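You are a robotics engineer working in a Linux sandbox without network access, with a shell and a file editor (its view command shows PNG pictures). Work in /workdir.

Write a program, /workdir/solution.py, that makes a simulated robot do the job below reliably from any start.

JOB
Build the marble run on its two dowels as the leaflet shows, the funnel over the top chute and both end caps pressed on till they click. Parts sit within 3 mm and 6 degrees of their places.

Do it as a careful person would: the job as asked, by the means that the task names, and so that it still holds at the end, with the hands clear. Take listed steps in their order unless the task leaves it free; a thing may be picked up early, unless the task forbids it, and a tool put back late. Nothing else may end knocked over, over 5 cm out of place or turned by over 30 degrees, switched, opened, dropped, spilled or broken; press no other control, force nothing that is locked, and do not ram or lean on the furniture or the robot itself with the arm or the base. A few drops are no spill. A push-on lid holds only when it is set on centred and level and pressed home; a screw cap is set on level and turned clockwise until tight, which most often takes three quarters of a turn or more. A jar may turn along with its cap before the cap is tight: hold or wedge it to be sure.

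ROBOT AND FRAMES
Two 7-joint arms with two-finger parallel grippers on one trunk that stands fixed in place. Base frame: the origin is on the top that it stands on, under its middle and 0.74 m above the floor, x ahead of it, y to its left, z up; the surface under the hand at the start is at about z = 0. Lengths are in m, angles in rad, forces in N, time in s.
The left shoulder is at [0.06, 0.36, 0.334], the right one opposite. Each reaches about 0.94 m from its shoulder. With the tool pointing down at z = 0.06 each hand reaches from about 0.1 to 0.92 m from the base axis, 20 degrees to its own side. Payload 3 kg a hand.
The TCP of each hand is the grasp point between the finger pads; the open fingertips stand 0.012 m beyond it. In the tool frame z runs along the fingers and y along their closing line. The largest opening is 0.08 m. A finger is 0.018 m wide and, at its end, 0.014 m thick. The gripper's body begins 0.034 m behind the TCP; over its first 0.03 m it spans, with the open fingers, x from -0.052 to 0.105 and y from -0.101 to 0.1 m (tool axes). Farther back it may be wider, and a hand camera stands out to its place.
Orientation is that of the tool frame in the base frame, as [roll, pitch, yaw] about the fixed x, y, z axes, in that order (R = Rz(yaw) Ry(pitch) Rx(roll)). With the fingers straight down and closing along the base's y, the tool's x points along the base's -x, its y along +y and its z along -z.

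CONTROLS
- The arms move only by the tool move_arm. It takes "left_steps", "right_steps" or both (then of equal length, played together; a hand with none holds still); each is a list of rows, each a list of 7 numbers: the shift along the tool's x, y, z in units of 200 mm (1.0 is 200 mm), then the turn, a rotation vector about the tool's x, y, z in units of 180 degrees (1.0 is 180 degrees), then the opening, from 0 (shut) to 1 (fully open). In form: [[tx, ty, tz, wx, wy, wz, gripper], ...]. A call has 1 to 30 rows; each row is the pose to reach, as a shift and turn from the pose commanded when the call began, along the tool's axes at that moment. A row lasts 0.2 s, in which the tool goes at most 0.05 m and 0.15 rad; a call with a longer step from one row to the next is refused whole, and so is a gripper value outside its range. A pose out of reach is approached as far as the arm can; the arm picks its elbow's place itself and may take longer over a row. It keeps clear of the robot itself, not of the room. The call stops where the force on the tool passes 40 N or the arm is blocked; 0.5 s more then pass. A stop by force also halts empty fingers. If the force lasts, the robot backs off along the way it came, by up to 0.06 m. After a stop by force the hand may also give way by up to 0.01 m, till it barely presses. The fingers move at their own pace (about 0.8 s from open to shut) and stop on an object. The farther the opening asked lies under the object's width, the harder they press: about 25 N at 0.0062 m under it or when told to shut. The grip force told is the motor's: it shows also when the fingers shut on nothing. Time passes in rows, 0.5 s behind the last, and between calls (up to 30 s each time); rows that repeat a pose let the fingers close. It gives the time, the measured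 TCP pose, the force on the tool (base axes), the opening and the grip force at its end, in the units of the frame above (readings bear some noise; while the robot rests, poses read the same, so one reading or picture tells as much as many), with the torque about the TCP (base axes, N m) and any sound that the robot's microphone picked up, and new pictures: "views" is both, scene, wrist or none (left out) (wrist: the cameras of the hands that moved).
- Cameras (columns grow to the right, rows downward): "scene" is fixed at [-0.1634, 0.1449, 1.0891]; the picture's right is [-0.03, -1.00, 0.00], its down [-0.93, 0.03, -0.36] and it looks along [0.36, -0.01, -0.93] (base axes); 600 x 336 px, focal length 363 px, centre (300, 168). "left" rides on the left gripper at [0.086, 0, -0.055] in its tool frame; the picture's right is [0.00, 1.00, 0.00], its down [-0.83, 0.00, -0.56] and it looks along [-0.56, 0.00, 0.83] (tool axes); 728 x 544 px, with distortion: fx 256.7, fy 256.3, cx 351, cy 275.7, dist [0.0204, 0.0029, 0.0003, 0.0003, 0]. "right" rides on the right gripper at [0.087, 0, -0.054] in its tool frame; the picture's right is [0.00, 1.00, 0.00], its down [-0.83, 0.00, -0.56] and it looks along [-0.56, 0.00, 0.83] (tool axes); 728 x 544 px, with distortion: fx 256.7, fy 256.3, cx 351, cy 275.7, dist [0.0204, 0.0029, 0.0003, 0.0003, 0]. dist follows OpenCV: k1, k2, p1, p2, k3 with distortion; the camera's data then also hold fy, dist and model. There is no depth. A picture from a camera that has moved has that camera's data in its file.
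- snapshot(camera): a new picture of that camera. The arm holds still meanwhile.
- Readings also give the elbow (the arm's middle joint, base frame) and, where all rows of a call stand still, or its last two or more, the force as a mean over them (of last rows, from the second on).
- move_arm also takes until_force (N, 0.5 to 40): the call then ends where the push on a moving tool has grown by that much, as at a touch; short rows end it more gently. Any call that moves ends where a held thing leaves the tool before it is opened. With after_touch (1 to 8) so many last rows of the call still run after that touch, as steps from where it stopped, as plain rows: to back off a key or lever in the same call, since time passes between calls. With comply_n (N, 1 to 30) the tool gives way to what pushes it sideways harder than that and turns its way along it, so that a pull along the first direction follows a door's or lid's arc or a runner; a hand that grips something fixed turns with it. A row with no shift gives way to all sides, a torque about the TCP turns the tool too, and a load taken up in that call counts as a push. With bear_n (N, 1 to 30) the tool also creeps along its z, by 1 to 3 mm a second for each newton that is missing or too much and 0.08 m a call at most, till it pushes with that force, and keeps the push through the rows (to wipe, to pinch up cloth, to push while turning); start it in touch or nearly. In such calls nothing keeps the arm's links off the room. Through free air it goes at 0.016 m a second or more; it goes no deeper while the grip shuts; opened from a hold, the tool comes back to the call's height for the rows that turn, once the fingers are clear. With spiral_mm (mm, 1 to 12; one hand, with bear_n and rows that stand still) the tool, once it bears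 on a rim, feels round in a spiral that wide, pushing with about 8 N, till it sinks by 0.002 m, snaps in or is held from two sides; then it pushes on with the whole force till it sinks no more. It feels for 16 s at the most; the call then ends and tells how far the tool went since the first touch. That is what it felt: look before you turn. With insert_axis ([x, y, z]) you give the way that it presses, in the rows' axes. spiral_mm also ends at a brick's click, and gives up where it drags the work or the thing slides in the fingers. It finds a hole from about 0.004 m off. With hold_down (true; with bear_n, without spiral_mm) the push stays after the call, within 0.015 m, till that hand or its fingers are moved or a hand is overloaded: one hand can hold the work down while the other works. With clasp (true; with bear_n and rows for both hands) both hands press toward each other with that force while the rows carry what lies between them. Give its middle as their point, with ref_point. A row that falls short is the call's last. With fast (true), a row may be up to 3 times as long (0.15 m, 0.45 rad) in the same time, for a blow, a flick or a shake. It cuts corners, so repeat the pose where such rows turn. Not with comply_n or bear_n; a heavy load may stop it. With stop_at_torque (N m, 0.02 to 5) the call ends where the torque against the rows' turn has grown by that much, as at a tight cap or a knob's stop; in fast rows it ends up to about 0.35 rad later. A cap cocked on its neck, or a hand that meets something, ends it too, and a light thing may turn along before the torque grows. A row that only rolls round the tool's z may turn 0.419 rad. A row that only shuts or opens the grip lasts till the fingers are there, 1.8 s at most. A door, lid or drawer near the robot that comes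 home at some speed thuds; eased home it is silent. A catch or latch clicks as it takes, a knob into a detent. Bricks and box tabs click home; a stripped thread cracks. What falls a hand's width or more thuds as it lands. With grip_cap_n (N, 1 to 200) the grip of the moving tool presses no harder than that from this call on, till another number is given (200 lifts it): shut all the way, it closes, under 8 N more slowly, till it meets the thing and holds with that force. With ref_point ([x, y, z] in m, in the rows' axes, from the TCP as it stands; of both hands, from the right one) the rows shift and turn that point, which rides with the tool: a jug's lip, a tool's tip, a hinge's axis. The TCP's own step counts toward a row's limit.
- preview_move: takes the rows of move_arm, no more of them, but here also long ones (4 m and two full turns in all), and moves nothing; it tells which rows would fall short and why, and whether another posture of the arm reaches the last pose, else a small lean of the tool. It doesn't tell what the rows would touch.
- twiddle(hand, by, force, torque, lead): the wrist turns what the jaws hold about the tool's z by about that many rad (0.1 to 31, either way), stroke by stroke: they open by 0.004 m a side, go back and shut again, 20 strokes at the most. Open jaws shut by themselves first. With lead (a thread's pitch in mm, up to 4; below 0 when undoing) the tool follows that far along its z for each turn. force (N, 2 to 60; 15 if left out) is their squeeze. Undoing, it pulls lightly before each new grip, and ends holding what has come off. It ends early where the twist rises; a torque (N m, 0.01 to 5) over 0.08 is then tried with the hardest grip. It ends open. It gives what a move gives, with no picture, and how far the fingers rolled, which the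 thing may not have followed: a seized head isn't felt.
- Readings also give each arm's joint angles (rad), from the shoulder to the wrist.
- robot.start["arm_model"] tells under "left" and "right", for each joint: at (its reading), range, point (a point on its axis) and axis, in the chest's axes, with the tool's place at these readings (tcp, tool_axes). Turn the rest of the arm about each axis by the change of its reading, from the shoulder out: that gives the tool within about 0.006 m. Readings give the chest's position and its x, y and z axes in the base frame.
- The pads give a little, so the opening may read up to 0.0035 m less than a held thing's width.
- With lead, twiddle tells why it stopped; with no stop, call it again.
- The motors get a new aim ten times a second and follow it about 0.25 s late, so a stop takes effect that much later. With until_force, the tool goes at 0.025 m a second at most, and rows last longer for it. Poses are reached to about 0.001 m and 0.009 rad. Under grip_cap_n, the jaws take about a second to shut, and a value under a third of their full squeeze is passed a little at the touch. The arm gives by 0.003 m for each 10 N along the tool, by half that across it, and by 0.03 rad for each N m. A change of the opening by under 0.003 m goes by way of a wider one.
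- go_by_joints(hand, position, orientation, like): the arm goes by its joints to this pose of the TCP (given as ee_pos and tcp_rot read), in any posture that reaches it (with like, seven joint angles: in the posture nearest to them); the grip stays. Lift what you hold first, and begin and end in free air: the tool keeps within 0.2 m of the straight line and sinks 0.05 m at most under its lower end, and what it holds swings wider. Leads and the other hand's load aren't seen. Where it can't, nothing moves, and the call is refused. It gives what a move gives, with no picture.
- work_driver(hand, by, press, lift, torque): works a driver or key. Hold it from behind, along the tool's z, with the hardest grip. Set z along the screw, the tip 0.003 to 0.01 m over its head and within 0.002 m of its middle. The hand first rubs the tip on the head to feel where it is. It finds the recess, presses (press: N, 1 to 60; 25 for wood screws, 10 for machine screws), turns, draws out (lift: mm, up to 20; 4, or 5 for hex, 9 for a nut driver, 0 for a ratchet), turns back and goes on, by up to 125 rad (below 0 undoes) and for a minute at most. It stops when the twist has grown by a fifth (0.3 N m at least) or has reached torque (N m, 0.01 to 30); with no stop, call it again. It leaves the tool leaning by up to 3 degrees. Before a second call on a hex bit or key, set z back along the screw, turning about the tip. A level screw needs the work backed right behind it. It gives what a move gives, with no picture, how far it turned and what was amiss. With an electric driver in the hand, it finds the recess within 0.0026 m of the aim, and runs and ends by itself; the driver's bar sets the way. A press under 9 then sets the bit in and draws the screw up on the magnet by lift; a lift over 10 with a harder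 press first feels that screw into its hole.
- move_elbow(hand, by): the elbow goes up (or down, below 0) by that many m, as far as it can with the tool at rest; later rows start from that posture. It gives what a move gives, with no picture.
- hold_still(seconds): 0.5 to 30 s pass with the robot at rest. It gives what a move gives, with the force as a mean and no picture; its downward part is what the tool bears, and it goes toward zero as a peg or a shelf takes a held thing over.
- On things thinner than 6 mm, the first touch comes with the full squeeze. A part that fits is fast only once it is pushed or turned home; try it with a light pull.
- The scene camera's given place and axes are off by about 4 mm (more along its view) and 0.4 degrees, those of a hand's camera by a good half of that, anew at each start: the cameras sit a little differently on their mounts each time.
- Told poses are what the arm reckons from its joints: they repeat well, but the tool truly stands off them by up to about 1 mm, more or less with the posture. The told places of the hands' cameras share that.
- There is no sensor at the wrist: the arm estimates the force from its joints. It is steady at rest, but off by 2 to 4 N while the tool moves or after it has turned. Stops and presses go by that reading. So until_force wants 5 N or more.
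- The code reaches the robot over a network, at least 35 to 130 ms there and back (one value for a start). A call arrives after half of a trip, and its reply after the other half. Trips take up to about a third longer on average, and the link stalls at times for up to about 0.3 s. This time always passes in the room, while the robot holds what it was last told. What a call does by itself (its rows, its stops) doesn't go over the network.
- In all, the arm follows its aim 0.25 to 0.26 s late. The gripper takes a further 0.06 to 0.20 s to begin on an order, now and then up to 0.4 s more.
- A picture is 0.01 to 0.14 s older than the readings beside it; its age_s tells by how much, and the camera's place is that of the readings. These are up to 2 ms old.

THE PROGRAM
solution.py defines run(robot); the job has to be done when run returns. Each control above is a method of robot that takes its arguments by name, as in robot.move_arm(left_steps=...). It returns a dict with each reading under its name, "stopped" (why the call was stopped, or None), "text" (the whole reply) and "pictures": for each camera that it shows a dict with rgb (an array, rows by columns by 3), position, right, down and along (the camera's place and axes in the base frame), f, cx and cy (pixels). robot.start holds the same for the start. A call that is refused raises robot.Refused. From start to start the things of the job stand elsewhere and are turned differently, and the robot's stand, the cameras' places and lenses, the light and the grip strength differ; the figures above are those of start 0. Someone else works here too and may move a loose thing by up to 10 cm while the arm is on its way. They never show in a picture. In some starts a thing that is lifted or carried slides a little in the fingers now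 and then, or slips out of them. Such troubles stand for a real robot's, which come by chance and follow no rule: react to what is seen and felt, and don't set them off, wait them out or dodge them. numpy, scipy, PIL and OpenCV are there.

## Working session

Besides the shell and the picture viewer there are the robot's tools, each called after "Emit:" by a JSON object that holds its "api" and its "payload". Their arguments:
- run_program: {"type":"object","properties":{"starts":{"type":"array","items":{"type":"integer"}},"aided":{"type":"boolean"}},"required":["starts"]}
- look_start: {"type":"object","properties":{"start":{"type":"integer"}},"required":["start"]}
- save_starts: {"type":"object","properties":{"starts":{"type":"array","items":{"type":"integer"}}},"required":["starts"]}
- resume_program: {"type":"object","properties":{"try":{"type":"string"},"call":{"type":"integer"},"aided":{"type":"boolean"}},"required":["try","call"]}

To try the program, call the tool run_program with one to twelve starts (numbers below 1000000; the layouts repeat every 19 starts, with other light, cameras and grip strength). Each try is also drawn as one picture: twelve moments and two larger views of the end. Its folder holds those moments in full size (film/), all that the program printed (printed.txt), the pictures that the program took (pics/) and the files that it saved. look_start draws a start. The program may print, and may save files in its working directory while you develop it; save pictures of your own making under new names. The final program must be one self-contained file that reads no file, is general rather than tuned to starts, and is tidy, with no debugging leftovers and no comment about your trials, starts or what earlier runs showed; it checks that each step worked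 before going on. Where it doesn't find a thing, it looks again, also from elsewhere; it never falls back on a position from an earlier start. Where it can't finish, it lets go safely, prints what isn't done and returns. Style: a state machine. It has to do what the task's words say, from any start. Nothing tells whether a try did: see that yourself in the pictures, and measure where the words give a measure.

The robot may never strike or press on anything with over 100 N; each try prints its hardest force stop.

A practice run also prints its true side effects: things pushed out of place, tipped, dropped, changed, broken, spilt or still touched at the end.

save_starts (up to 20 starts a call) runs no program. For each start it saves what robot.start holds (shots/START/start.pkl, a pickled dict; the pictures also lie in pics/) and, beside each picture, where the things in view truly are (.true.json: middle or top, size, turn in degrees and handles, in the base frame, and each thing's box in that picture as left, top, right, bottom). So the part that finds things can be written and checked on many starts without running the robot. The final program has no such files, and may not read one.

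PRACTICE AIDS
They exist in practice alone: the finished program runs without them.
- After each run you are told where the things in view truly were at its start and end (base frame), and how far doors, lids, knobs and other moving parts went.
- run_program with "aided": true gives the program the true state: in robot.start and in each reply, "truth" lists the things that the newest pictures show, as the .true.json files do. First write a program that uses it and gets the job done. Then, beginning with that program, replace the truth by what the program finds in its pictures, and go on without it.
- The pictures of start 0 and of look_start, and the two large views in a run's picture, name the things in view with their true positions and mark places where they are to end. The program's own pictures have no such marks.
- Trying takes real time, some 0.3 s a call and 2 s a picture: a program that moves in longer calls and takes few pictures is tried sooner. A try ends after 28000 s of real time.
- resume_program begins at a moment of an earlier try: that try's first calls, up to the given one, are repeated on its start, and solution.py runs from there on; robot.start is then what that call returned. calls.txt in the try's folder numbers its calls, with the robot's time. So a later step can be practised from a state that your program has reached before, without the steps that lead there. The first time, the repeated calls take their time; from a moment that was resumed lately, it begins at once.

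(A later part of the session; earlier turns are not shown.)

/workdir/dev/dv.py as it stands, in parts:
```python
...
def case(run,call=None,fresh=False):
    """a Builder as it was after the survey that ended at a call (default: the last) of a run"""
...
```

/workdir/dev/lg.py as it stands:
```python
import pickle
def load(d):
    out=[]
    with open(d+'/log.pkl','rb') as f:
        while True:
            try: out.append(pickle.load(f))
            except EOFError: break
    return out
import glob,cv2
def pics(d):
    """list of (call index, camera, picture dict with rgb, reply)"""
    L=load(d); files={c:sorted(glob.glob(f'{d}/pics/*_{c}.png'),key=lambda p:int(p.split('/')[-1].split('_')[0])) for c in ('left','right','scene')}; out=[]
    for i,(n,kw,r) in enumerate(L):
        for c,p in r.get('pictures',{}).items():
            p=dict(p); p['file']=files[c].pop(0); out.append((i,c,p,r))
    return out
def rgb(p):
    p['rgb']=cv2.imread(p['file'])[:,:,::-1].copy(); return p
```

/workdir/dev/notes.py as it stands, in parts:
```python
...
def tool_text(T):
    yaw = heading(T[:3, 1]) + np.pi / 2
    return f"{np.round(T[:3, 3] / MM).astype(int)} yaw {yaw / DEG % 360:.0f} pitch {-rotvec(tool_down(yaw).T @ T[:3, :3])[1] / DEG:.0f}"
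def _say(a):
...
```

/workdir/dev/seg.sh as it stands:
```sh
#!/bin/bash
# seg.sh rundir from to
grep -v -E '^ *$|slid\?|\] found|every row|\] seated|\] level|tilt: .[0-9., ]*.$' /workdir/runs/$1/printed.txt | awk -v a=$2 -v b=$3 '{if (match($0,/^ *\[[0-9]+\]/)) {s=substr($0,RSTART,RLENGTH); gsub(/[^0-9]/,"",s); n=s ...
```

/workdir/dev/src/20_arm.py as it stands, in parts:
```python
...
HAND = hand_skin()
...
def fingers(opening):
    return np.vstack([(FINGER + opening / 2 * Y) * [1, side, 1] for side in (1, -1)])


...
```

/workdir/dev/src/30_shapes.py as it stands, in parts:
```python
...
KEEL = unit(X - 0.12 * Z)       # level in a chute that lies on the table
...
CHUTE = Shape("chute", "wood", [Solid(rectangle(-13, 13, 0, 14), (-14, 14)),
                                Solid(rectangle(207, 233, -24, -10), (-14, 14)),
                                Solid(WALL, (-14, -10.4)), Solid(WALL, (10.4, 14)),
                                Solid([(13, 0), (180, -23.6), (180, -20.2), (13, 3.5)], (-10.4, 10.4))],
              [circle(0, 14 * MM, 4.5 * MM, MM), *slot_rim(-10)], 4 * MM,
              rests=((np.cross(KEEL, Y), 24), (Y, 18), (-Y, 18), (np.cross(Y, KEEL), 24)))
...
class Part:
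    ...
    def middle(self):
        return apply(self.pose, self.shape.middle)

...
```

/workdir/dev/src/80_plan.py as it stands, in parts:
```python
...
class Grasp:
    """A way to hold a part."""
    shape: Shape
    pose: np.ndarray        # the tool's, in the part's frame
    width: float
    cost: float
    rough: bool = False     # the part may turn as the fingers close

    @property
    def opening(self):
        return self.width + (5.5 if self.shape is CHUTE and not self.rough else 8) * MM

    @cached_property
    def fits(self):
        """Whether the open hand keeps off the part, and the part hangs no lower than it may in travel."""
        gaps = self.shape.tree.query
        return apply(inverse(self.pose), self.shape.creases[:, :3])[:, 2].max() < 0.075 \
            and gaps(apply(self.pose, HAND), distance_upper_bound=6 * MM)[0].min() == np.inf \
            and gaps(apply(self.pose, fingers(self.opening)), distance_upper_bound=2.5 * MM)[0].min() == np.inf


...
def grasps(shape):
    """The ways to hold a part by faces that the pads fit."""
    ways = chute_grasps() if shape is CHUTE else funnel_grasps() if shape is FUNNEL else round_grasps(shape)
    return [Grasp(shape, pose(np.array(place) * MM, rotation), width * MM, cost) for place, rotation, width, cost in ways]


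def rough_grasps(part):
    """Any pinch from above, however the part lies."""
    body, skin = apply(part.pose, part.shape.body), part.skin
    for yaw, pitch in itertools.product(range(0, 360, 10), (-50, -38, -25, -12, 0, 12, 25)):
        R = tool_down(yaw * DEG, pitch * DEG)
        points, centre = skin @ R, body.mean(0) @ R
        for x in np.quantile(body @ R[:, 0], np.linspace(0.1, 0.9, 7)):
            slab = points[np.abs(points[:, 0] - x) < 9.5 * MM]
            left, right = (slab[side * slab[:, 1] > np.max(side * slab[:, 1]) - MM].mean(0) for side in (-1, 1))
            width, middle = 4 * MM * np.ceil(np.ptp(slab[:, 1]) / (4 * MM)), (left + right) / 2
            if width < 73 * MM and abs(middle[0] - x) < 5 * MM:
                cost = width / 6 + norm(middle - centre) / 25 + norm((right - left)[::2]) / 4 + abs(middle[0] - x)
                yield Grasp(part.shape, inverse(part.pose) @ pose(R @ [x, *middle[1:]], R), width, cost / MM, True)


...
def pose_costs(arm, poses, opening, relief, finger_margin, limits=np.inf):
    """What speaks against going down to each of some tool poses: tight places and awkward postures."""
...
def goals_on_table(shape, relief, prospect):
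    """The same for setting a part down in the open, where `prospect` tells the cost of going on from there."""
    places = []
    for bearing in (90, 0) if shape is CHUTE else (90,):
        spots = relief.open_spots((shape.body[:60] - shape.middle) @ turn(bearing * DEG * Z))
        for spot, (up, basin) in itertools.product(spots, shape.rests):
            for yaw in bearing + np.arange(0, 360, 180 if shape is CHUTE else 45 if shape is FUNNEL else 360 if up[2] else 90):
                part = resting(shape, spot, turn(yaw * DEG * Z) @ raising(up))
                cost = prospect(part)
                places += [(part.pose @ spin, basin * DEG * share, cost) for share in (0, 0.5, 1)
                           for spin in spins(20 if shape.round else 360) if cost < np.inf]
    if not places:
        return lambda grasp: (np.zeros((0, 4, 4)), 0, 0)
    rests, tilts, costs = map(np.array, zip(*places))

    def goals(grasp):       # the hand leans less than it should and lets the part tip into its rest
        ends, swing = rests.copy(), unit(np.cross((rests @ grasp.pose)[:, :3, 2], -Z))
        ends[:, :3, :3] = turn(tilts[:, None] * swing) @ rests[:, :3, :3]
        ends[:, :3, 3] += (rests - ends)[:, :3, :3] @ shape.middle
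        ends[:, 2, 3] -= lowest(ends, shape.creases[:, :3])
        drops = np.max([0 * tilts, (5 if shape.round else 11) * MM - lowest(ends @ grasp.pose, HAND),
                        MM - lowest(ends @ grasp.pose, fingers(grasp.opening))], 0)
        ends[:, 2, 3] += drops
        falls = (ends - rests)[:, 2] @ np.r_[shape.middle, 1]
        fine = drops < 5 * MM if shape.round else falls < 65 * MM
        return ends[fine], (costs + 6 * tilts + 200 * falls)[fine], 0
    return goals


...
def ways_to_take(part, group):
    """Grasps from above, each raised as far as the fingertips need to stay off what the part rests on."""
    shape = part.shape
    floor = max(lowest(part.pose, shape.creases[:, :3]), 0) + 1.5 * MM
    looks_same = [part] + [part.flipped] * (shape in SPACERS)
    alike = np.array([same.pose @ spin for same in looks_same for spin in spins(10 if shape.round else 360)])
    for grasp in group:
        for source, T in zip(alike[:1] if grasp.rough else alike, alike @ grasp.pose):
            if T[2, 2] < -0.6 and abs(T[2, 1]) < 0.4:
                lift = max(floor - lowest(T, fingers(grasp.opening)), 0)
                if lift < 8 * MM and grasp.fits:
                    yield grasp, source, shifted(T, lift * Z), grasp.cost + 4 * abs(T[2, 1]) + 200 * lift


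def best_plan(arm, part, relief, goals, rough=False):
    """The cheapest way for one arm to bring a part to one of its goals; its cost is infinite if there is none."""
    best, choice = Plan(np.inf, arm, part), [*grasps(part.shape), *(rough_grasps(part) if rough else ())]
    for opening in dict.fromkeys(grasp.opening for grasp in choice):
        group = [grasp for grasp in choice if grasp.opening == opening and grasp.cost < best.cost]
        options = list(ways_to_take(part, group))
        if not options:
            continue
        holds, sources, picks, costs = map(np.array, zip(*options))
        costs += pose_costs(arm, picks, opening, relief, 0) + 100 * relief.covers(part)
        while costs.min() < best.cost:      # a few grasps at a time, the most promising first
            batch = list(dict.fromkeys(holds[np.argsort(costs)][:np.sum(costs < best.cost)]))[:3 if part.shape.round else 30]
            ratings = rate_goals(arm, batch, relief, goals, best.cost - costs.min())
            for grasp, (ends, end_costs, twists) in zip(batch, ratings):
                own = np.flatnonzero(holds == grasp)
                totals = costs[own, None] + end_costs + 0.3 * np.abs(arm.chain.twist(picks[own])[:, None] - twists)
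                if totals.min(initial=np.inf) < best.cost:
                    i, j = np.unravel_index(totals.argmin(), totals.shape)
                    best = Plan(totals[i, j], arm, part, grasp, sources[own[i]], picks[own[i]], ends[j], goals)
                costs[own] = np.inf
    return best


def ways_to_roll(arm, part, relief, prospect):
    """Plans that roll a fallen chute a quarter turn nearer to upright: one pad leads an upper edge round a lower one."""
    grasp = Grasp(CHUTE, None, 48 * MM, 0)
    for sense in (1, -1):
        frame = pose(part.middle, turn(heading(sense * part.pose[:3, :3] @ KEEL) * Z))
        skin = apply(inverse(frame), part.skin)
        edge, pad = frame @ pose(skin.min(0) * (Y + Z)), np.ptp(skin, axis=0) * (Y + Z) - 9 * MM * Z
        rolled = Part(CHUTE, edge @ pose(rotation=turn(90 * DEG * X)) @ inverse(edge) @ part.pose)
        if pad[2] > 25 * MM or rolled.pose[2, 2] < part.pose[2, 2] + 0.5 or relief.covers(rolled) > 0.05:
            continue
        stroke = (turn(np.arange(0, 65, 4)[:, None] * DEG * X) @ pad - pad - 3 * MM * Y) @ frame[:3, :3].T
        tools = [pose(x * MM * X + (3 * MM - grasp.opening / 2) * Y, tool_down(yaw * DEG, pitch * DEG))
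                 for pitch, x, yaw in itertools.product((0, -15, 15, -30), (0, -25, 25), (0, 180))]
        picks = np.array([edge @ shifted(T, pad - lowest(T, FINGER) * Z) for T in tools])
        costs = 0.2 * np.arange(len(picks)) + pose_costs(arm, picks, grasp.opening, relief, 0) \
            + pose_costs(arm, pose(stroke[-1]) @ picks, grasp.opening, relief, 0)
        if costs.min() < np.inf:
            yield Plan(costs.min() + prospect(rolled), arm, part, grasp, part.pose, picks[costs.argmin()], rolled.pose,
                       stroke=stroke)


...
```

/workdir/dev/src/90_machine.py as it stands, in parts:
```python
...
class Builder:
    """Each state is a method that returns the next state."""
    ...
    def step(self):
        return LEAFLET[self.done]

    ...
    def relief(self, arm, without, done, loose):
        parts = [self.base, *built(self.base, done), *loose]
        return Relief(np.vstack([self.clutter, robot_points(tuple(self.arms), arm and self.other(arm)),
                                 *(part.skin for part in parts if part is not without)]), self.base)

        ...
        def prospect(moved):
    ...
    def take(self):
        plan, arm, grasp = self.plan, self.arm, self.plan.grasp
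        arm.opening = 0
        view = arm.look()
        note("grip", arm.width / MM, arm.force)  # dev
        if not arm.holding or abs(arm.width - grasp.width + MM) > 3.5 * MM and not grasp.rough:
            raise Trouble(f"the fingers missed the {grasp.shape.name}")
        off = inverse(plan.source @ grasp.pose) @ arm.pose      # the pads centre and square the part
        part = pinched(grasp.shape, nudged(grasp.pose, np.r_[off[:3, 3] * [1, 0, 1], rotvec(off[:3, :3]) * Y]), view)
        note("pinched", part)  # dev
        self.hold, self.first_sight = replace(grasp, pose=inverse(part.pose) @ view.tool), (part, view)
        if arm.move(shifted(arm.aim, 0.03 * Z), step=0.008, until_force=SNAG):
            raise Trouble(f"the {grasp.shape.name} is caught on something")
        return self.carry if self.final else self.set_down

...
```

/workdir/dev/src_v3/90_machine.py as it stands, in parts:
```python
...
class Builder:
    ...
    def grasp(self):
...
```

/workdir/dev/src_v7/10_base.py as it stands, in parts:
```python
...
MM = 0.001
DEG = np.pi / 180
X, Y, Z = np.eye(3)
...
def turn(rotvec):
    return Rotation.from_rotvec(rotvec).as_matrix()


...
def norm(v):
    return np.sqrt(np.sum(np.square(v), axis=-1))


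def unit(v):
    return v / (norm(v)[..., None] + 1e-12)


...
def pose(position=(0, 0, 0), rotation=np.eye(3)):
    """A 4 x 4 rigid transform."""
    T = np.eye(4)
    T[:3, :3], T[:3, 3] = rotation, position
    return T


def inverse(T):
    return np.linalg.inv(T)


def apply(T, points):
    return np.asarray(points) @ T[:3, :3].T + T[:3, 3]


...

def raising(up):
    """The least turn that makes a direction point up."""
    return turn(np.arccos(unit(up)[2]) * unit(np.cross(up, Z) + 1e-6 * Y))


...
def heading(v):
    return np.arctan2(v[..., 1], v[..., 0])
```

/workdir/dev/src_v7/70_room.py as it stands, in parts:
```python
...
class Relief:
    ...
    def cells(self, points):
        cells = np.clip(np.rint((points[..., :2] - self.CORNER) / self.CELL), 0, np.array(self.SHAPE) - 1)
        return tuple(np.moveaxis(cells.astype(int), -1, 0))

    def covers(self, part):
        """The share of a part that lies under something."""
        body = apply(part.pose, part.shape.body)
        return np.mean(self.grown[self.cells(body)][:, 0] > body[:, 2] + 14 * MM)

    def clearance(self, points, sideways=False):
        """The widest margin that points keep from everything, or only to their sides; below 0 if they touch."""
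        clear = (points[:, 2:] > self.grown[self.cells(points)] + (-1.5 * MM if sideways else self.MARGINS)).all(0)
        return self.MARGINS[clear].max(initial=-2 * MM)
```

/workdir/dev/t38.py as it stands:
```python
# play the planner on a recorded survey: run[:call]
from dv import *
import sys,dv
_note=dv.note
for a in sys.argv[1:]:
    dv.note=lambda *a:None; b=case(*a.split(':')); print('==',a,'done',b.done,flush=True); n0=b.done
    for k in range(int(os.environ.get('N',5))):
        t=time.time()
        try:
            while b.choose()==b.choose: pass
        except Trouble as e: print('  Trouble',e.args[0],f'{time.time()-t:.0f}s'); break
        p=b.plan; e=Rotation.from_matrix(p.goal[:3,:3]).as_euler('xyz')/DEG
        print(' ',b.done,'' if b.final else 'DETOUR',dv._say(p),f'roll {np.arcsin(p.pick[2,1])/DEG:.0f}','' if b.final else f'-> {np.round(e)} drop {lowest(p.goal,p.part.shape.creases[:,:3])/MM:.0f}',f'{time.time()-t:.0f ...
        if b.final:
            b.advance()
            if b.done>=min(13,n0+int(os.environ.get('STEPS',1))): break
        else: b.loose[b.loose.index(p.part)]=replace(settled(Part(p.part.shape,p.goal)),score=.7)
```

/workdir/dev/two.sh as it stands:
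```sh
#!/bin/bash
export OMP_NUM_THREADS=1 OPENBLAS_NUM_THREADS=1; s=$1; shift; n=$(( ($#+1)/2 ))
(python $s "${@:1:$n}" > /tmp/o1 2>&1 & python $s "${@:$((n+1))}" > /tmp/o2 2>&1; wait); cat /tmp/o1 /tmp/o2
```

```bash
cd /workdir/dev; sed -n '/^def survey_at/,/^def /p' dv.py | head -30; N=4 ./two.sh t38.py 030_start84:69 030_start84:114 029_start85:67 029_start85:112 2>&1 | cut -c1-190
```

```text
def survey_at(d,end,done,n=15):
    """a Builder and the views of the survey that ended at a call"""
    d=f'{_here}/../runs/{d}'; L=lg.load(d); P=[x for x in lg.pics(d) if x[1]!='scene' and x[0]>0]; r=R_(); r.start=L[0][2]; b=Builder(r); arms={a.side:a for a in b.arms}
    f=d+'/mounts2.pkl'
    if not os.path.exists(f):
        vs=[mkview(lg.rgb(dict(p)),r,arms[c]) for i,c,p,r in P[:15]]
        for a in arms.values(): calibrate(a,[v for v in vs if v.arm is a])
        pickle.dump({s:a.mount for s,a in arms.items()},open(f,'wb'))
    for s,m in pickle.load(open(f,'rb')).items(): arms[s].mount=m
    vs=[]; T={}
    for i,c,p,r in [x for x in P if x[0]<=end][-n:]:
        v=mkview(lg.rgb(p),r,arms[c]); v.call=i; vs.append(v)
        for t in r.get('truth') or []:
            if t['name'] in KIND: T[t['name'],tuple(t['centre'])]=t
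    b.truth=[dict(t,centre=np.array(t['centre'])) for t in T.values()]; b.n=end; b.done=done; b.surveys=2; globals()['REC']=b
    return b,vs

def _cal(d,P,arms):
def survey_at(d,end=None,done=0,n=15):
    """a Builder and the views of the survey that ended at a call"""
    d=f'{_here}/../runs/{os.path.basename(d)}'; L=lg.load(d); P=[x for x in lg.pics(d) if x[1]!='scene' and x[0]>0]; r=R_(); r.start=L[0][2]; b=Builder(r); arms={a.side:a for a in b.arms}
    _cal(d,P,arms); end=end or P[14][0]
    vs=[]; T={}
    for i,c,p,r in [x for x in P if x[0]<=end][-n:]:
        v=mkview(lg.rgb(p),r,arms[c]); v.call=i; vs.append(v)
        for t in r.get('truth') or []:
            if 'centre' in t: T[t['name'],tuple(t['centre'])]=t
    b.things=[dict(t,centre=np.array(t['centre'])) for t in T.values()]; b.truth=[t for t in b.things if t['name'] in KIND]; b.n=end; b.done=done; b.surveys=2; globals()['REC']=b
    return b,vs

== 030_start84:69 done 6
  6 DETOUR left chute cost 11.8 w48 pick [ 166 -147   34] yaw 66 pitch 15 grasp [ 84 -20 -13] yaw 233 pitch 112 to [ 201 -162    0] yaw 63 pitch 14 roll 0 -> [-5. -7. 66.] drop -2 2s
  6 DETOUR left funnel cost 24.9 w48 pick [153 -82  25] yaw 320 pitch 12 grasp [44 -4 35] yaw 73 pitch -48 to [225 127  32] yaw 15 pitch -20 roll 0 -> [-26.   7. -50.] drop 0 63s
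  6  right chute cost 3.7 w28 pick [ 179 -159   21] yaw 246 pitch -23 grasp [80  0  9] yaw 180 pitch -30 to [358  11 138] yaw 274 pitch -30 roll 0  6s
== 030_start84:114 done 6
  6 DETOUR left chute cost 8.2 w48 pick [117 104  32] yaw 93 pitch -15 grasp [ 84 -20 -12] yaw 280 pitch 52 to [150 106  -1] yaw 98 pitch -16 roll 0 -> [ 1. -7. 93.] drop -1 2s
  6 DETOUR left funnel cost 21.3 w52 pick [157 -85  22] yaw 140 pitch -38 grasp [46  0 38] yaw 253 pitch 22 to [226 126  35] yaw 202 pitch 11 roll 0 -> [-10.   5. -47.] drop -0 61s
  6  left chute cost 5.0 w28 pick [130 136  19] yaw 93 pitch -27 grasp [117   0   3] yaw 0 pitch -20 to [355  48 131] yaw 94 pitch -20 roll 0  6s
== 029_start85:67 done 9
  9 DETOUR right chute cost 62.9 w52 pick [157 -78  16] yaw 310 pitch -25 grasp [136  -3  -7] yaw 270 pitch 58 to [116  58  67] yaw 337 pitch 33 roll 0 -> [-23. -15.  94.] drop 30 23s
  9  left chute cost 14.7 w28 pick [113  97  17] yaw 270 pitch 19 grasp [175   0  -6] yaw 180 pitch 12 to [302  11 184] yaw 101 pitch 12 roll 0  6s
== 029_start85:112 done 9
  9 DETOUR right chute cost 120.0 w28 pick [111 -52  15] yaw 280 pitch 12 grasp [99 -2 -2] yaw 251 pitch 66 to [143 -87  17] yaw 94 pitch 12 roll 0 -> [-90.   0. -90.] drop 0 19s
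  9 DETOUR left chute cost 55.7 w40 pick [156   8  15] yaw 230 pitch -12 grasp [ 4 -1 11] yaw 270 pitch 73 to [ 388 -217   81] yaw 118 pitch 40 roll 0 -> [ -24.   -2. -178.] drop 50 19s
  9  left chute cost 14.9 w4 pick [ 277 -205   22] yaw 360 pitch -3 grasp [115 -12   6] yaw 180 pitch -10 to [279  67 196] yaw 101 pitch -10 roll -0  5s
```

```bash
cd /workdir/dev; grep -n "rough" src/*.py | cut -c1-170; python3 - <<'E'
def sub(f,a,b):
    s=open(f).read(); assert s.count(a)==1,(f,a,s.count(a)); open(f,'w').write(s.replace(a,b,1))
S,P,M='src/30_shapes.py','src/80_plan.py','src/90_machine.py'
sub(P,'''    rough: bool = False     # the part may turn as the fingers close

    @property
    def opening(self):''','''    swing: np.ndarray = None        # of a rough one: how the part turns in the tool's frame as the fingers close

    @property
    def rough(self):
        return self.swing is not None

    @property
    def entry(self):
        """The tool's pose on the part before the fingers close."""
        return self.pose @ pose(rotation=self.swing) if self.rough else self.pose

    @property
    def opening(self):''')
sub(P,'''            and gaps(apply(self.pose, fingers(self.opening)), distance_upper_bound''','''            and gaps(apply(self.entry, fingers(self.opening)), distance_upper_bound''')
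sub(P,'''    """Any pinch from above, however the part lies."""
    body, skin = apply(part.pose, part.shape.body), part.skin
''','''    """Any pinch from above, however the part lies. The pads turn a chute square."""
    body, skin = apply(part.pose, part.shape.body), part.skin
    faces = np.array([up / (28 if up[1] else 20) for up, _ in CHUTE.rests]) @ part.pose[:3, :3].T
''')
sub(P,'''        points, centre = skin @ R, body.mean(0) @ R
''','''        points, centre = skin @ R, body.mean(0) @ R
        swing = least_turn(max(faces @ R, key=Y.dot) if part.shape is CHUTE else Y, Y)
''')
sub(P,'''                yield Grasp(part.shape, inverse(part.pose) @ pose(R @ [x, *middle[1:]], R), width, cost / MM, True)
''','''                yield Grasp(part.shape, inverse(part.pose) @ pose(R @ [x, *middle[1:]], R @ swing.T), width, cost / MM, swing)
''')
sub(P,'alike @ grasp.pose):','alike @ grasp.entry):')
sub(P,'''        costs += pose_costs(arm, picks, opening, relief, 0) + 100 * relief.covers(part)
''','''        costs += pose_costs(arm, picks, opening, relief, 0) + 100 * relief.covers(part)
        if rough:
            costs += [100 * relief.covers(Part(part.shape, T @ inverse(grasp.pose))) for grasp, T in zip(holds, picks)]
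''')
sub(M,'off = inverse(plan.source @ grasp.pose)','off = inverse(plan.source @ grasp.entry)')
sub('src/10_base.py','''def raising(up):
    """The least turn that makes a direction point up."""
    return turn(np.arccos(unit(up)[2]) * unit(np.cross(up, Z) + 1e-6 * Y))
''','''def least_turn(a, b=Z):
    """The rotation that takes one direction into another."""
    return turn(np.arccos(unit(a) @ b) * unit(np.cross(a, b) + 1e-6 * Y))
''')
import re
for f in ('src/60_find.py',P):
    s=open(f).read(); open(f,'w').write(s.replace('raising(','least_turn('))
E
grep -n "raising" src/*.py *.py | cut -c1-100; ./build.sh; cat > t43.py <<'E'
from dv import *
import sys,dv
b=case(*sys.argv[1].split(':'))
for part in b.loose:
    print(dv._say(part))
    if part.shape is CHUTE and part.pose[2,2]<.5:
        for arm in b.arms:
            rel=b.relief(arm,part,b.done,b.loose)
            for sense in (1,-1):
                frame = pose(part.middle, turn(heading(sense * part.pose[:3, :3] @ KEEL) * Z))
                skin = apply(inverse(frame), part.skin)
                edge, pad = frame @ pose(skin.min(0) * (Y + Z)), np.ptp(skin, axis=0) * (Y + Z) - 9 * MM * Z
                rolled = Part(CHUTE, edge @ pose(rotation=turn(90 * DEG * X)) @ inverse(edge) @ part.pose)
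                print(arm.side,pad/MM,rolled.pose[2,2],rel.covers(rolled))
            print([p.cost for p in ways_to_roll(arm,part,rel,lambda p:0)])
E
python t43.py 029_start85:67; python t43.py 029_start85:112
```

```text
src/80_plan.py:47:    rough: bool = False     # the part may turn as the fingers close
src/80_plan.py:51:        return self.width + (5.5 if self.shape is CHUTE and not self.rough else 8) * MM
src/80_plan.py:124:def rough_grasps(part):
src/80_plan.py:224:        for source, T in zip(alike[:1] if grasp.rough else alike, alike @ grasp.pose):
src/80_plan.py:231:def best_plan(arm, part, relief, goals, rough=False):
src/80_plan.py:233:    best, choice = Plan(np.inf, arm, part), [*grasps(part.shape), *(rough_grasps(part) if rough else ())]
src/90_machine.py:134:    def plan_for(self, part, done, loose, goals, rough=False):
src/90_machine.py:136:        return cheapest(best_plan(arm, part, self.relief(arm, part, done, loose), goals, rough) for arm in self.arms)
src/90_machine.py:148:    def detour(self, part, loose, rough=False):
src/90_machine.py:155:            if onward or gain < 0.5 and not rough:
src/90_machine.py:165:            or self.plan_for(part, self.done, loose, goals_on_table(part.shape, relief, prospect), rough)
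src/90_machine.py:168:        return self.detour(part, self.loose, rough=True)
src/90_machine.py:267:        if not arm.holding or abs(arm.width - grasp.width + MM) > 3.5 * MM and not grasp.rough:
t42.py:14:        p=resting(shape,spot,turn(yaw*DEG*Z)@raising(up)); loc=apply(inverse(b.base.pose),
built
chute [ 156.9 -104.4   13.8] [-89.7  -0.2 101. ] sc 0.61
left [ 0.   23.56 19.76] 0.9928583633657825 0.06666666666666667
left [ 0.   23.56 19.76] -0.9928583633657825 0.0
[]
right [ 0.   23.56 19.76] 0.9928583633657825 0.06666666666666667
right [ 0.   23.56 19.76] -0.9928583633657825 0.0
[]
funnel [ 227.9 -133.3   22.3] [  -0.8    0.5 -166.7] sc 0.61
end cap [162.2  54.3   7.1] [-0.1  0.1 -0. ] sc 0.66
end cap [157.8 131.    6.9] [-0.2  0.1 -0. ] sc 0.61
chute [109.2 -41.6  13. ] [-88.6  -0.1  95.9] sc 0.64
left [ 0.   24.06 19.71] 0.9925665465798115 0.0
left [ 0.   24.06 19.71] -0.9925665465798115 0.07333333333333333
[]
right [ 0.   24.06 19.71] 0.9925665465798115 0.0
right [ 0.   24.06 19.71] -0.9925665465798115 0.07333333333333333
[]
funnel [ 228.  -133.1   23. ] [  -0.7    0.2 -166.8] sc 0.59
end cap [157.9 131.1   6.9] [-0.2  0.  -0. ] sc 0.64
end cap [162.3  54.2   6.6] [-0.1  0.1 -0. ] sc 0.59
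```

```bash
cd /workdir/dev; sed -i 's/raising(/least_turn(/' t42.py; python3 - <<'E'
def sub(f,a,b):
    s=open(f).read(); assert s.count(a)==1,(f,a,s.count(a)); open(f,'w').write(s.replace(a,b,1))
S,P,M='src/30_shapes.py','src/80_plan.py','src/90_machine.py'
sub(P,'relief.covers(rolled) > 0.05:','relief.covers(rolled) > 0.15:')
sub(P,'''        costs = 0.2 * np.arange(len(picks)) + pose_costs(arm, picks, grasp.opening, relief, 0) \\
            + pose_costs(arm, pose(stroke[-1]) @ picks, grasp.opening, relief, 0)
''','''        costs = 0.2 * np.arange(len(picks)) + 100 * relief.covers(rolled) \\
            + sum(pose_costs(arm, pose(shift) @ picks, grasp.opening, relief, 0) for shift in (0, stroke[-1]))
''')
E
./build.sh; N=4 ./two.sh t38.py 029_start85:27 030_start84:26 029_start85:67 029_start85:112 2>&1 | cut -c1-190
```

```text
built
== 029_start85:27 done 9
  Trouble no way to take the chute 56s
== 030_start84:26 done 6
  6 DETOUR right chute cost 91.5 w28 pick [388 273  26] yaw 280 pitch -12 grasp [218  -4 -17] yaw 99 pitch -80 to [208 -20  18] yaw 243 pitch -8 roll 0 -> [-90.   0.  90.] drop 0 38s
  6 DETOUR left chute cost 2.3 w48 pick [ 207 -130   31] yaw 83 pitch -0 grasp [108 -17 -15] yaw 270 pitch 72 to [ 237 -134    0] yaw 83 pitch 0 roll 0 -> [ 0. -7. 83.] drop 0 2s
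  6  left chute cost 1.8 w28 pick [ 221 -125   19] yaw 83 pitch -27 grasp [117   0   3] yaw 0 pitch -20 to [365  52 131] yaw 90 pitch -20 roll 0  25s
== 029_start85:67 done 9
  9 DETOUR left chute cost 29.0 w48 pick [168 -78  33] yaw 94 pitch -15 grasp [133 -19 -18] yaw 273 pitch 58 to [202 -76  -1] yaw 98 pitch -15 roll 0 -> [ 0. -7. 94.] drop -1 1s
  9  right chute cost 13.6 w28 pick [182 -73  17] yaw 94 pitch 5 grasp [140   0  -1] yaw 0 pitch 12 to [296  45 189] yaw 281 pitch 12 roll 0  6s
== 029_start85:112 done 9
  9 DETOUR right chute cost 97.6 w20 pick [ 109 -108   23] yaw 268 pitch -17 grasp [ 44 -10   6] yaw 90 pitch -86 to [ 349 -215   33] yaw 352 pitch -8 roll 1 -> [ -91.   -9. -180.] drop 0 71
  9 DETOUR left chute cost 22.7 w48 pick [ 283 -193   31] yaw 173 pitch -0 grasp [108 -17 -15] yaw 270 pitch 72 to [ 287 -163    0] yaw 172 pitch 1 roll 0 -> [  0.  -7. 173.] drop 0 1s
  9  left chute cost 14.0 w28 pick [ 350 -188   19] yaw 353 pitch -3 grasp [45  0 12] yaw 180 pitch -10 to [278 138 202] yaw 101 pitch -10 roll 0  6s
```

Emit:
{"api": "resume_program", "payload": {"try": "024_start84", "call": 231, "aided": true}}

```text
start 84: the program ran to its end; ended at 2754 s after 508 calls; force stops 0; side effects: none; picture: runs/031_start84/film.png
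truly, at the start (base frame, m): catch cup middle [0.177, 0.131, 0.009], turned -32.0 degrees; short spacer middle [0.485, -0.088, 0.012], turned 13.0 degrees; medium spacer middle [0.148, -0.212, 0.024], turned -123.0 degrees; marble chute middle [0.338, 0.4, 0.013], turned 8.0 degrees; short spacer middle [0.205, -0.052, 0.012], turned -103.0 degrees; long spacer middle [0.49, -0.016, 0.036], turned 157.0 degrees; marble chute middle [0.346, 0.271, 0.034], turned 179.0 degrees; short spacer middle [0.246, 0.104, 0.012], turned -100.0 degrees; long spacer middle [0.534, -0.242, 0.036], turned -4.0 degrees; marble chute middle [0.345, 0.223, 0.034], turned 179.0 degrees; marble funnel middle [0.136, -0.072, 0.014], turned -74.0 degrees; red end cap middle [0.463, 0.127, 0.007], turned -6.0 degrees; red end cap middle [0.16, 0.076, 0.007], turned 177.0 degrees; marble run leaflet middle [0.629, 0.045, 0.133], turned -90.0 degrees; marble run base middle [0.365, 0.045, 0.123], turned -90.0 degrees; chute rest middle [0.346, 0.271, 0.022], turned -91.0 degrees
truly, at the end (base frame, m): catch cup middle [0.358, -0.041, 0.023], turned 99.0 degrees; medium spacer middle [0.332, 0.149, 0.042], turned -91.0 degrees; marble chute middle [0.338, 0.4, 0.013], turned 8.0 degrees; short spacer middle [0.362, -0.069, 0.03], turned -80.0 degrees; long spacer middle [0.362, -0.069, 0.092], turned 150.0 degrees; marble chute middle [0.347, 0.04, 0.064], turned -82.0 degrees; short spacer middle [0.272, 0.112, 0.012], turned -106.0 degrees; long spacer middle [0.332, 0.149, 0.154], turned 44.0 degrees; marble chute middle [0.348, 0.04, 0.126], turned 98.0 degrees; marble funnel middle [0.136, -0.072, 0.014], turned -74.0 degrees; red end cap middle [0.452, 0.12, 0.007], turned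 1.0 degrees; red end cap middle [0.16, 0.076, 0.007], turned 177.0 degrees
```

```bash
cd /workdir/dev; W=190 ./seg.sh 031_start84 0 1000 | grep -E "STEP|Trouble|stopped|pinched|set down|grip |in hand|Not done" | head -60;  grep "found base" ../runs/031_start84/printed.txt | head -4
```

```text
[26] STEP 6 DETOUR right chute cost 92.4 w28 pick [388 272  25] yaw 280 pitch -12 grasp [218  -4 -17] yaw 101 pitch -79 to [208 -20  18] yaw 243 pitch -8
[39] grip 14.00 [1.5 2.5 0.5]
[39] pinched chute [407.4 165.1  23.6] [-89.1   0.6 107.5] sc 0.16 <err [ 8.4 -1.9 -1.4] y103 t90>
[41] in hand chute [ 193.3 -128.2  337.6] [-88.3   0.1  90.2] sc 0.15 <err [11.3 -5.2 -0.4] y84 t91> [ 0.2 -1.2 -0.9] [ 1.6 -0.2  0.1] 13.80
Trouble: the chute sits awry in the fingers
  [43] move_arm stopped in row 13 (right hand): TOUCH
[71] STEP 6 DETOUR left chute cost 4.6 w48 pick [ 188 -149   33] yaw 77 pitch -0 grasp [ 84 -18 -13] yaw 248 pitch 89 to [ 222 -157    0] yaw 72 pitch 4
[81] set down chute [ 206.5 -127.1   11.9] [ 0.1 -6.8 77.5] sc 0.67 <err [-0.5  0.9 -1.1] y77 t7>
[81] STEP 6  right chute cost 3.4 w28 pick [ 205 -135   18] yaw 257 pitch -13 grasp [103   0   5] yaw 180 pitch -20 to [349  33 133] yaw 278 pitch -20
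  [93] move_arm stopped in row 10 (right hand): TOUCH
[95] grip 26.80 [ 0.1 -0.4 -0.1]
[95] pinched chute [ 206.7 -128.    13. ] [-0.3 -6.7 77.5] sc 0.66 <err [-0.3 -0.  -0. ] y77 t7>
[98] in hand chute [467.6  99.3 309.5] [ 0.1 -0.1 97.5] sc 0.73 <err [-0.4 -0.7  0.5] y98 t0> [-0.1  0.4 -0.4] [ 0.2 -0.3 -0. ] 26.80
[103] in hand chute [348.   39.9 260.7] [-0.1 -0.  97.5] sc 0.75 <err [ 0.  -0.1 -0.3] y98 t0> [ 0.3 -0.5  0.2] [-0.2  0.1  0. ] 26.80
[107] in hand chute [347.1  39.5 183.4] [-0.  -0.1 97.5] sc 0.77 <err [ 0.1 -0.5  0.4] y97 t0> [0.2 0.7 0.1] [ 0.  -0.1 -0. ] 26.80
[110] STEP 7  right long spacer cost 0.2 w20 pick [ 534 -242   59] yaw 200 pitch -0 grasp [ 0  0 58] yaw 0 pitch -0 to [333 148 282] yaw 248 pitch -0
[118] grip 18.40 [-0.1 -0.8 -0.6]
[118] pinched long spacer [ 533.3 -242.3   36.4] [   0.2    0.  -160. ] sc 0.78 <err [-0.7 -0.3  0.4] y-4 t0>
[121] in hand long spacer [393.4 209.2 323.2] [   0.1   -0.2 -112.4] sc 0.74 <err [ 0.4 -0.8  0.2] y44 t0> [-0.3  0.  -0.1] [ 0.  0. -0.] 18.40
Trouble: no way to take the short spacer
Trouble: no way to take the short spacer
Trouble: no way to take the short spacer
Trouble: no way to take the short spacer
Trouble: no way to take the short spacer
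Trouble: no way to take the short spacer
Trouble: no way to take the short spacer
Trouble: no way to take the short spacer
Trouble: no way to take the short spacer
Trouble: no way to take the short spacer
Trouble: no way to take the short spacer
Trouble: no way to take the short spacer
Trouble: no way to take the short spacer
Trouble: no way to take the short spacer
Trouble: no way to take the short spacer
Not done: short spacer, chute, funnel, end cap, end cap
[26] found base [365.2  44.8 123. ] [  0.    0.  -89.9] sc 0.49 <err [ 0.2 -0.2  0. ] y-90 t0>
[71] found base [347.7  39.6 123.1] [  0.   -0.  -82.4] sc 0.56 <err [-0.3 -0.4  0.1] y-82 t0>
[154] found base [347.7  39.7 122.4] [  0.   -0.  -82.3] sc 0.56 <err [-0.3 -0.3 -0.6] y-82 t0>
[181] found base [347.9  39.6 122.5] [  0.   -0.  -82.4] sc 0.57
```

```bash
cd /workdir/dev; cat t42.py; cat > t44.py <<'E'
from dv import *
import sys,dv
b=case(*sys.argv[1].split(':')); print(b.done)
if len(sys.argv)>2: b.done=int(sys.argv[2])
for part in b.loose:
    print(dv._say(part))
    if part.shape is b.step.shape:
        for arm in b.arms:
            rel=b.relief(arm,part,b.done,b.loose)
            holds,src,picks,costs=map(np.array,zip(*ways_to_take(part,grasps(part.shape))))
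            f=np.array([rel.clearance(apply(T,fingers(g.opening)),sideways=True) for g,T in zip(holds,picks)])
            h=np.array([rel.clearance(apply(T,HAND)) for T in picks])
            c=pose_costs(arm,picks,holds[0].opening,rel,0)
            print(arm.side,len(picks),'fingers ok',(f>=0).sum(),'hand ok',(h>=.002).sum(),'both',((f>=0)&(h>=.002)).sum(),'all',(c<99).sum(),c.min(),rel.covers(part))
        near=b.clutter[norm((b.clutter-part.middle)[:,:2])<.11]; print(len(near), np.round(near[near[:,2]>.02][::5]/MM)[:40])
E
python t44.py 031_start84:154 8 2>&1 | tail -50
```

```text
# coverage: a part at random places near the run
from dv import *
import dv,sys; dv.note=lambda *a:None
for a in sys.argv[1:]:
    name,seed,n=a.split(':'); shape=eval(name); rnd=np.random.default_rng(int(seed)); out=Counter(); t0=time.time()
    while sum(out.values())<int(n):
        k=rnd.integers(19); b=offline(k); done=rnd.choice([i for i,s in enumerate(LEAFLET) if s.shape is shape])
        for i in range(done+1): b.loose.remove([p for p in b.loose if p.shape is LEAFLET[i].shape][0])
        b.done=done; b.setbacks=1; up,_=shape.rests[rnd.integers(len(shape.rests))]
        if shape is CHUTE and rnd.random()<.5: up=shape.rests[0][0]
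        if shape in SPACERS and rnd.random()<.7: up=X
        spot=b.base.middle*[1,1,0]+[rnd.normal(.01,.08),rnd.uniform(-.2,.2),0]
        yaw=rnd.normal(90,40)+180*rnd.integers(2) if shape is CHUTE else rnd.uniform(0,360)
        p=resting(shape,spot,turn(yaw*DEG*Z)@least_turn(up)); loc=apply(inverse(b.base.pose),p.skin)
        on=(np.abs(loc[:,1])<.055)&(loc[:,0]>-.03)&(loc[:,0]<.25)
        if on.any():
            if on.mean()<.5: continue
            p=Part(shape,shifted(p.pose,.018*Z))
        if cKDTree(np.vstack([b.clutter]+[q.skin for q in b.stack+b.loose]+[b.base.skin[b.base.skin[:,2]>.022]])).query(p.skin)[0].min()<.003: continue
        p.score=.6; b.loose.append(p)
        r='direct' if b.direct(p,done,b.loose) else 'detour' if b.detour(p,b.loose) else 'salvage' if b.salvage(p) else 'clear' if b.clear_way([p]) else 'NONE'
        out[r]+=1
        if r=='NONE': print('  NONE',k,done,np.round((p.middle-b.base.middle*[1,1,0])/MM),np.round(p.pose[:3,2],1),round(yaw),flush=True)
    print(a,dict(out),f'{time.time()-t0:.0f}s',flush=True)
[154] found base [347.7  39.7 122.4] [  0.   -0.  -82.3] sc 0.56 <err [-0.3 -0.3 -0.6] y-82 t0>
[154] seated short spacer [360.5 -68.1 152.9] [  0.   -0.  -82.3] sc 0.00 <err [ -1.5   0.9 122.9] y-80 t0>
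[154] found short spacer [272.6 111.5  11.4] [-0.1 -0.   0. ] sc 0.58 <err [ 0.6 -0.5 -0.6] y-106 t0>
[154] found chute [338.6 399.1  13. ] [-0.4 -7.2  8.1] sc 0.62 <err [ 0.6 -0.9 -0. ] y8 t7>
[154] found funnel [136.  -72.9  12.5] [  6.1  13.3 -74.6] sc 0.60 <err [-0.  -0.9 -1.5] y-74 t14>
[154] found end cap [452.5 120.2   6.7] [-0.1  0.1 -0. ] sc 0.79 <err [ 0.5  0.2 -0.3] y1 t0>
[154] found end cap [160.2  75.9   5.6] [-0.2  0.1 -0. ] sc 0.79 <err [ 0.2 -0.1 -1.4] y177 t0>
8
short spacer [272.6 111.5  11.4] [-0.1 -0.   0. ] sc 0.58
left 1080 fingers ok 10 hand ok 73 both 0 all 0 inf 0.006666666666666667
right 1080 fingers ok 10 hand ok 66 both 0 all 0 inf 0.006666666666666667
283 []
chute [338.6 399.1  13. ] [-0.4 -7.2  8.1] sc 0.62
funnel [136.  -72.9  12.5] [  6.1  13.3 -74.6] sc 0.60
end cap [452.5 120.2   6.7] [-0.1  0.1 -0. ] sc 0.79
end cap [160.2  75.9   5.6] [-0.2  0.1 -0. ] sc 0.79
```

```bash
cd /workdir/dev; cat > t45.py <<'E'
from dv import *
import sys,dv
b=case(*sys.argv[1].split(':'))
part=[p for p in b.loose if p.shape is b.step.shape][0]
print(apply(inverse(b.base.pose),part.middle)/MM)
arm=b.arms[0]; rel=b.relief(arm,part,b.done,b.loose)
G=list(rough_grasps(part)); print(len(G))
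holds,src,picks,costs=map(np.array,zip(*ways_to_take(part,G)))
f=np.array([rel.clearance(apply(T,fingers(g.opening)),sideways=True) for g,T in zip(holds,picks)])
h=np.array([rel.clearance(apply(T,HAND)) for T in picks])
print(arm.side,len(picks),'fingers ok',(f>=0).sum(),'hand ok',(h>=.002).sum(),'both',((f>=0)&(h>=.002)).sum())
for T in picks[f>=0][:12]: print(' f',dv.tool_text(T))
for g,T in list(zip(holds[h>=.002],picks[h>=.002]))[::3][:14]:
    P=apply(T,fingers(g.opening)); bad=P[P[:,2]<=rel.grown[rel.cells(P)][:,0]-.0015]; print(' h',dv.tool_text(T),len(bad),np.round(apply(inverse(b.base.pose),bad)[:2]/MM).tolist(), np.round(rel.grown[rel.cells(bad)][:2,0]/MM))
E
python t45.py 031_start84:154 2>&1 | tail -50
```

```text
[ 28.77 -64.9   11.98]
1414
left 1179 fingers ok 11 hand ok 118 both 0
 f [268 111  14] yaw 10 pitch 0
 f [268 111  15] yaw 10 pitch 12
 f [267 111  18] yaw 10 pitch 25
 f [269 111  16] yaw 10 pitch 25
 f [269 112  20] yaw 180 pitch -38
 f [270 111  20] yaw 190 pitch -50
 f [269 111  20] yaw 190 pitch -38
 f [269 111  16] yaw 190 pitch -25
 f [267 111  18] yaw 190 pitch -25
 f [268 111  15] yaw 190 pitch -12
 f [268 111  14] yaw 190 pitch 0
 h [273 112  16] yaw 0 pitch -50 29 [[44.0, -56.0, 11.0], [44.0, -54.0, 14.0]] [17. 17.]
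 h [274 112  17] yaw 0 pitch -50 30 [[44.0, -55.0, 11.0], [45.0, -53.0, 14.0]] [17. 17.]
 h [272 112  16] yaw 10 pitch -50 23 [[42.0, -54.0, 11.0], [42.0, -55.0, 16.0]] [17. 17.]
 h [273 112  17] yaw 10 pitch -50 27 [[44.0, -55.0, 8.0], [44.0, -56.0, 14.0]] [17. 17.]
 h [272 111  16] yaw 20 pitch -50 26 [[41.0, -54.0, 8.0], [41.0, -55.0, 13.0]] [17. 17.]
 h [273 112  17] yaw 20 pitch -50 34 [[43.0, -55.0, 5.0], [43.0, -56.0, 11.0]] [17. 17.]
 h [272 111  16] yaw 30 pitch -50 37 [[40.0, -55.0, 5.0], [40.0, -55.0, 10.0]] [17. 17.]
 h [273 112  17] yaw 30 pitch -50 44 [[42.0, -55.0, 2.0], [42.0, -56.0, 8.0]] [17. 17.]
 h [272 111  16] yaw 40 pitch -50 48 [[41.0, -54.0, 2.0], [41.0, -54.0, 7.0]] [17. 17.]
 h [273 112  17] yaw 40 pitch -50 49 [[39.0, -54.0, 2.0], [39.0, -55.0, 8.0]] [17. 17.]
 h [270 113  15] yaw 150 pitch 12 55 [[21.0, -49.0, 14.0], [21.0, -49.0, 10.0]] [17. 17.]
 h [274 110  16] yaw 150 pitch 25 64 [[25.0, -44.0, 14.0], [26.0, -43.0, 10.0]] [17. 17.]
 h [273 111  15] yaw 160 pitch 12 51 [[20.0, -48.0, 14.0], [20.0, -47.0, 10.0]] [17. 17.]
 h [276 110  16] yaw 160 pitch 25 55 [[24.0, -44.0, 14.0], [25.0, -43.0, 10.0]] [17. 17.]
```

```bash
cd /workdir/dev; sed -i 's/abs(middle\[0\] - x) < 5 \* MM:/abs(middle[0] - x) < 7 * MM:/' src/80_plan.py; ./build.sh; python t45.py 031_start84:154 2>&1 | head -3;  python t38.py 031_start84:154
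```

```text
built
[ 28.77 -64.9   11.98]
1764
left 1473 fingers ok 25 hand ok 132 both 1
== 031_start84:154 done 8
  Trouble no way to take the short spacer 38s
```

```bash
cd /workdir/dev; sed -i 's/abs(middle\[0\] - x) < 7 \* MM:/abs(middle[0] - x) < 5 * MM:/' src/80_plan.py; ./build.sh; sed -n '/^def track/,/^def /p' dv.py | head -12; python - <<'E'
import lg,numpy as np
L=lg.load('../runs/031_start84')
for i,(n,k,r) in enumerate(L[:50]):
    T=[t for t in (r.get('truth') or []) if t['name'] in('marble run base',) or t['name']=='marble chute' and t['tilt']>30] if isinstance(r,dict) else []
    if T and i>20: print(i,n,[(t['name'][7:],np.round(np.array(t['centre'])*1000).tolist(),t['yaw'],t['tilt']) for t in T])
E
ls ../runs/031_start84/pics | head -60 | tr '\n' ' '
```

```text
built
def track(d,name,a,b):
    L=lg.load(f'{_here}/../runs/{d}')
    for i in range(a,b+1):
        n,kw,r=L[i]
        s='left' if 'left_steps' in kw else 'right'
        if n!='move_arm': continue
        T=pose(r[s+'_ee_pos'],Rotation.from_euler('xyz',r[s+'_tcp_rot']).as_matrix()); c=[t for t in r.get('truth') or [] if name in t['name']]
        t=min(c,key=lambda t:norm(t['centre']-T[:3,3])) if c else None
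        print(i,r['time_s'],np.round(T[:3,3]*1000,1),r[s+'_force'],'w',r[s+'_gripper_width'],r[s+'_gripper_force'],t and (np.round(np.array(t['centre'])*1000).tolist(),t['yaw'],t['tilt'],np.round(apply(inverse(T),t['centre'])*1000,1).tolist()),r.get('heard',''))
def explain(arm,T,op,rel):
21 move_arm [('chute', [442.0, 178.0, 25.0], 127.0, 87)]
22 go_by_joints [('chute', [442.0, 178.0, 25.0], 127.0, 87)]
23 move_arm [('chute', [442.0, 178.0, 25.0], 127.0, 87), ('run base', [365.0, 45.0, 123.0], -90.0, 0)]
24 move_arm [('chute', [442.0, 178.0, 25.0], 127.0, 87), ('run base', [365.0, 45.0, 123.0], -90.0, 0)]
25 move_arm [('chute', [442.0, 178.0, 25.0], 127.0, 87), ('run base', [365.0, 45.0, 123.0], -90.0, 0)]
26 go_by_joints [('chute', [442.0, 178.0, 25.0], 127.0, 87), ('run base', [365.0, 45.0, 123.0], -90.0, 0)]
27 move_arm [('chute', [442.0, 178.0, 25.0], 127.0, 87)]
28 move_arm [('chute', [442.0, 178.0, 25.0], 127.0, 87)]
29 go_by_joints [('chute', [442.0, 178.0, 25.0], 127.0, 87)]
30 move_arm [('chute', [442.0, 178.0, 25.0], 127.0, 87)]
31 go_by_joints [('chute', [442.0, 178.0, 25.0], 127.0, 87)]
32 move_arm [('chute', [442.0, 178.0, 25.0], 127.0, 87), ('run base', [365.0, 45.0, 123.0], -90.0, 0)]
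33 go_by_joints [('chute', [442.0, 178.0, 25.0], 127.0, 87), ('run base', [365.0, 45.0, 123.0], -90.0, 0)]
34 move_arm [('chute', [442.0, 178.0, 25.0], 127.0, 87), ('run base', [365.0, 45.0, 123.0], -90.0, 0)]
35 preview_move [('chute', [442.0, 178.0, 25.0], 127.0, 87), ('run base', [365.0, 45.0, 123.0], -90.0, 0)]
36 move_arm [('chute', [442.0, 178.0, 25.0], 127.0, 87), ('run base', [365.0, 45.0, 123.0], -90.0, 0)]
37 move_arm [('chute', [442.0, 178.0, 25.0], 127.0, 87), ('run base', [365.0, 45.0, 123.0], -90.0, 0)]
38 move_arm [('chute', [442.0, 178.0, 25.0], 127.0, 87), ('run base', [365.0, 45.0, 123.0], -90.0, 0)]
39 move_arm [('chute', [399.0, 167.0, 25.0], 103.0, 90), ('run base', [348.0, 40.0, 123.0], -82.0, 0)]
40 move_arm [('chute', [395.0, 168.0, 55.0], 102.0, 90), ('run base', [348.0, 40.0, 123.0], -82.0, 0)]
41 move_arm [('chute', [182.0, -123.0, 338.0], 84.0, 91), ('run base', [348.0, 40.0, 123.0], -82.0, 0)]
42 move_arm [('chute', [181.0, -122.0, 45.0], 83.0, 91), ('run base', [348.0, 40.0, 123.0], -82.0, 0)]
43 move_arm [('chute', [182.0, -122.0, 16.0], 83.0, 91), ('run base', [348.0, 40.0, 123.0], -82.0, 0)]
44 move_arm [('chute', [182.0, -122.0, 16.0], 83.0, 91), ('run base', [348.0, 40.0, 123.0], -82.0, 0)]
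45 move_arm [('chute', [180.0, -122.0, 14.0], 84.0, 90), ('run base', [348.0, 40.0, 123.0], -82.0, 0)]
46 move_arm [('chute', [180.0, -122.0, 14.0], 84.0, 90), ('run base', [348.0, 40.0, 123.0], -82.0, 0)]
47 move_arm [('chute', [180.0, -122.0, 14.0], 84.0, 90), ('run base', [348.0, 40.0, 123.0], -82.0, 0)]
48 move_arm [('chute', [180.0, -122.0, 14.0], 84.0, 90), ('run base', [348.0, 40.0, 123.0], -82.0, 0)]
49 move_arm [('chute', [180.0, -122.0, 14.0], 84.0, 90), ('run base', [348.0, 40.0, 123.0], -82.0, 0)]
277_right.json 277_right.png 279_right.json 279_right.png 280_right.json 280_right.png 281_right.json 281_right.png 282_right.json 282_right.png 283_right.json 283_right.png 284_right.json 284_right.png 286_right.json 286_right.png 292_left.json 292_left.png 294_left.json 294_left.png 295_left.json 295_left.png 296_left.json 296_left.png 298_left.json 298_left.png 299_left.json 299_left.png 300_left.json 300_left.png 312_right.json 312_right.png 315_right.json 315_right.png 317_right.json 317_right.png 326_right.json 326_right.png 327_right.json 327_right.png 328_right.json 328_right.png 329_right.json 329_right.png 330_right.json 330_right.png 331_right.json 331_right.png 332_right.json 332_right.png 334_right.json 334_right.png 340_left.json 340_left.png 342_left.json 342_left.png 343_left.json 343_left.png 344_left.json 344_left.png 
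```

```bash
cd /workdir/dev; python3 - <<'E'
def sub(f,a,b):
    s=open(f).read(); assert s.count(a)==1,(f,a,s.count(a)); open(f,'w').write(s.replace(a,b,1))
S,P,M,R='src/30_shapes.py','src/80_plan.py','src/90_machine.py','src/70_room.py'
sub(R,'''    def covers(self, part):
        """The share of a part that lies under something."""
''','''    def covers(self, part, depth=14 * MM):
        """The share of a part that lies some way under the top of something else."""
''')
sub(R,'body[:, 2] + 14 * MM)','body[:, 2] + depth)')
sub(P,'[100 * relief.covers(Part(part.shape, T @ inverse(grasp.pose))) for','[200 * relief.covers(Part(part.shape, T @ inverse(grasp.pose)), 0) for')
E
./build.sh; cat exp.sh; python3 - <<'E'
s=open('/workdir/solution.py').read()
s=s.replace('rolled.pose[2, 2] < part.pose[2, 2] + 0.5','FLIP[0] * (rolled.pose[2, 2] - part.pose[2, 2]) < 0.5').replace('costs.min() + prospect(rolled)','costs.min() + (prospect(rolled) if FLIP[0] > 0 else 0)')
s+='''
FLIP=[-1,1,-1,1,1,1,1,1,1]
_r=Builder.roll
def _roll(b):
    FLIP.pop(0); return _r(b)
Builder.roll=_roll
Builder.take=lambda b: b.finish
'''
open('/workdir/solution.py','w').write(s)
E
sed -n 274,280p ../runs/031_start84/calls.txt
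```

```text
built
#!/bin/sh
cd /workdir/dev; cat src/*.py $1 notes.py rec.py > ../solution.py; python -m py_compile ../solution.py && echo built
274 888.8 s move_arm
275 890.0 s move_arm
276 891.6 s move_arm
277 892.8 s move_arm
278 896.8 s move_arm
279 898.2 s move_arm
280 902.0 s move_arm
```

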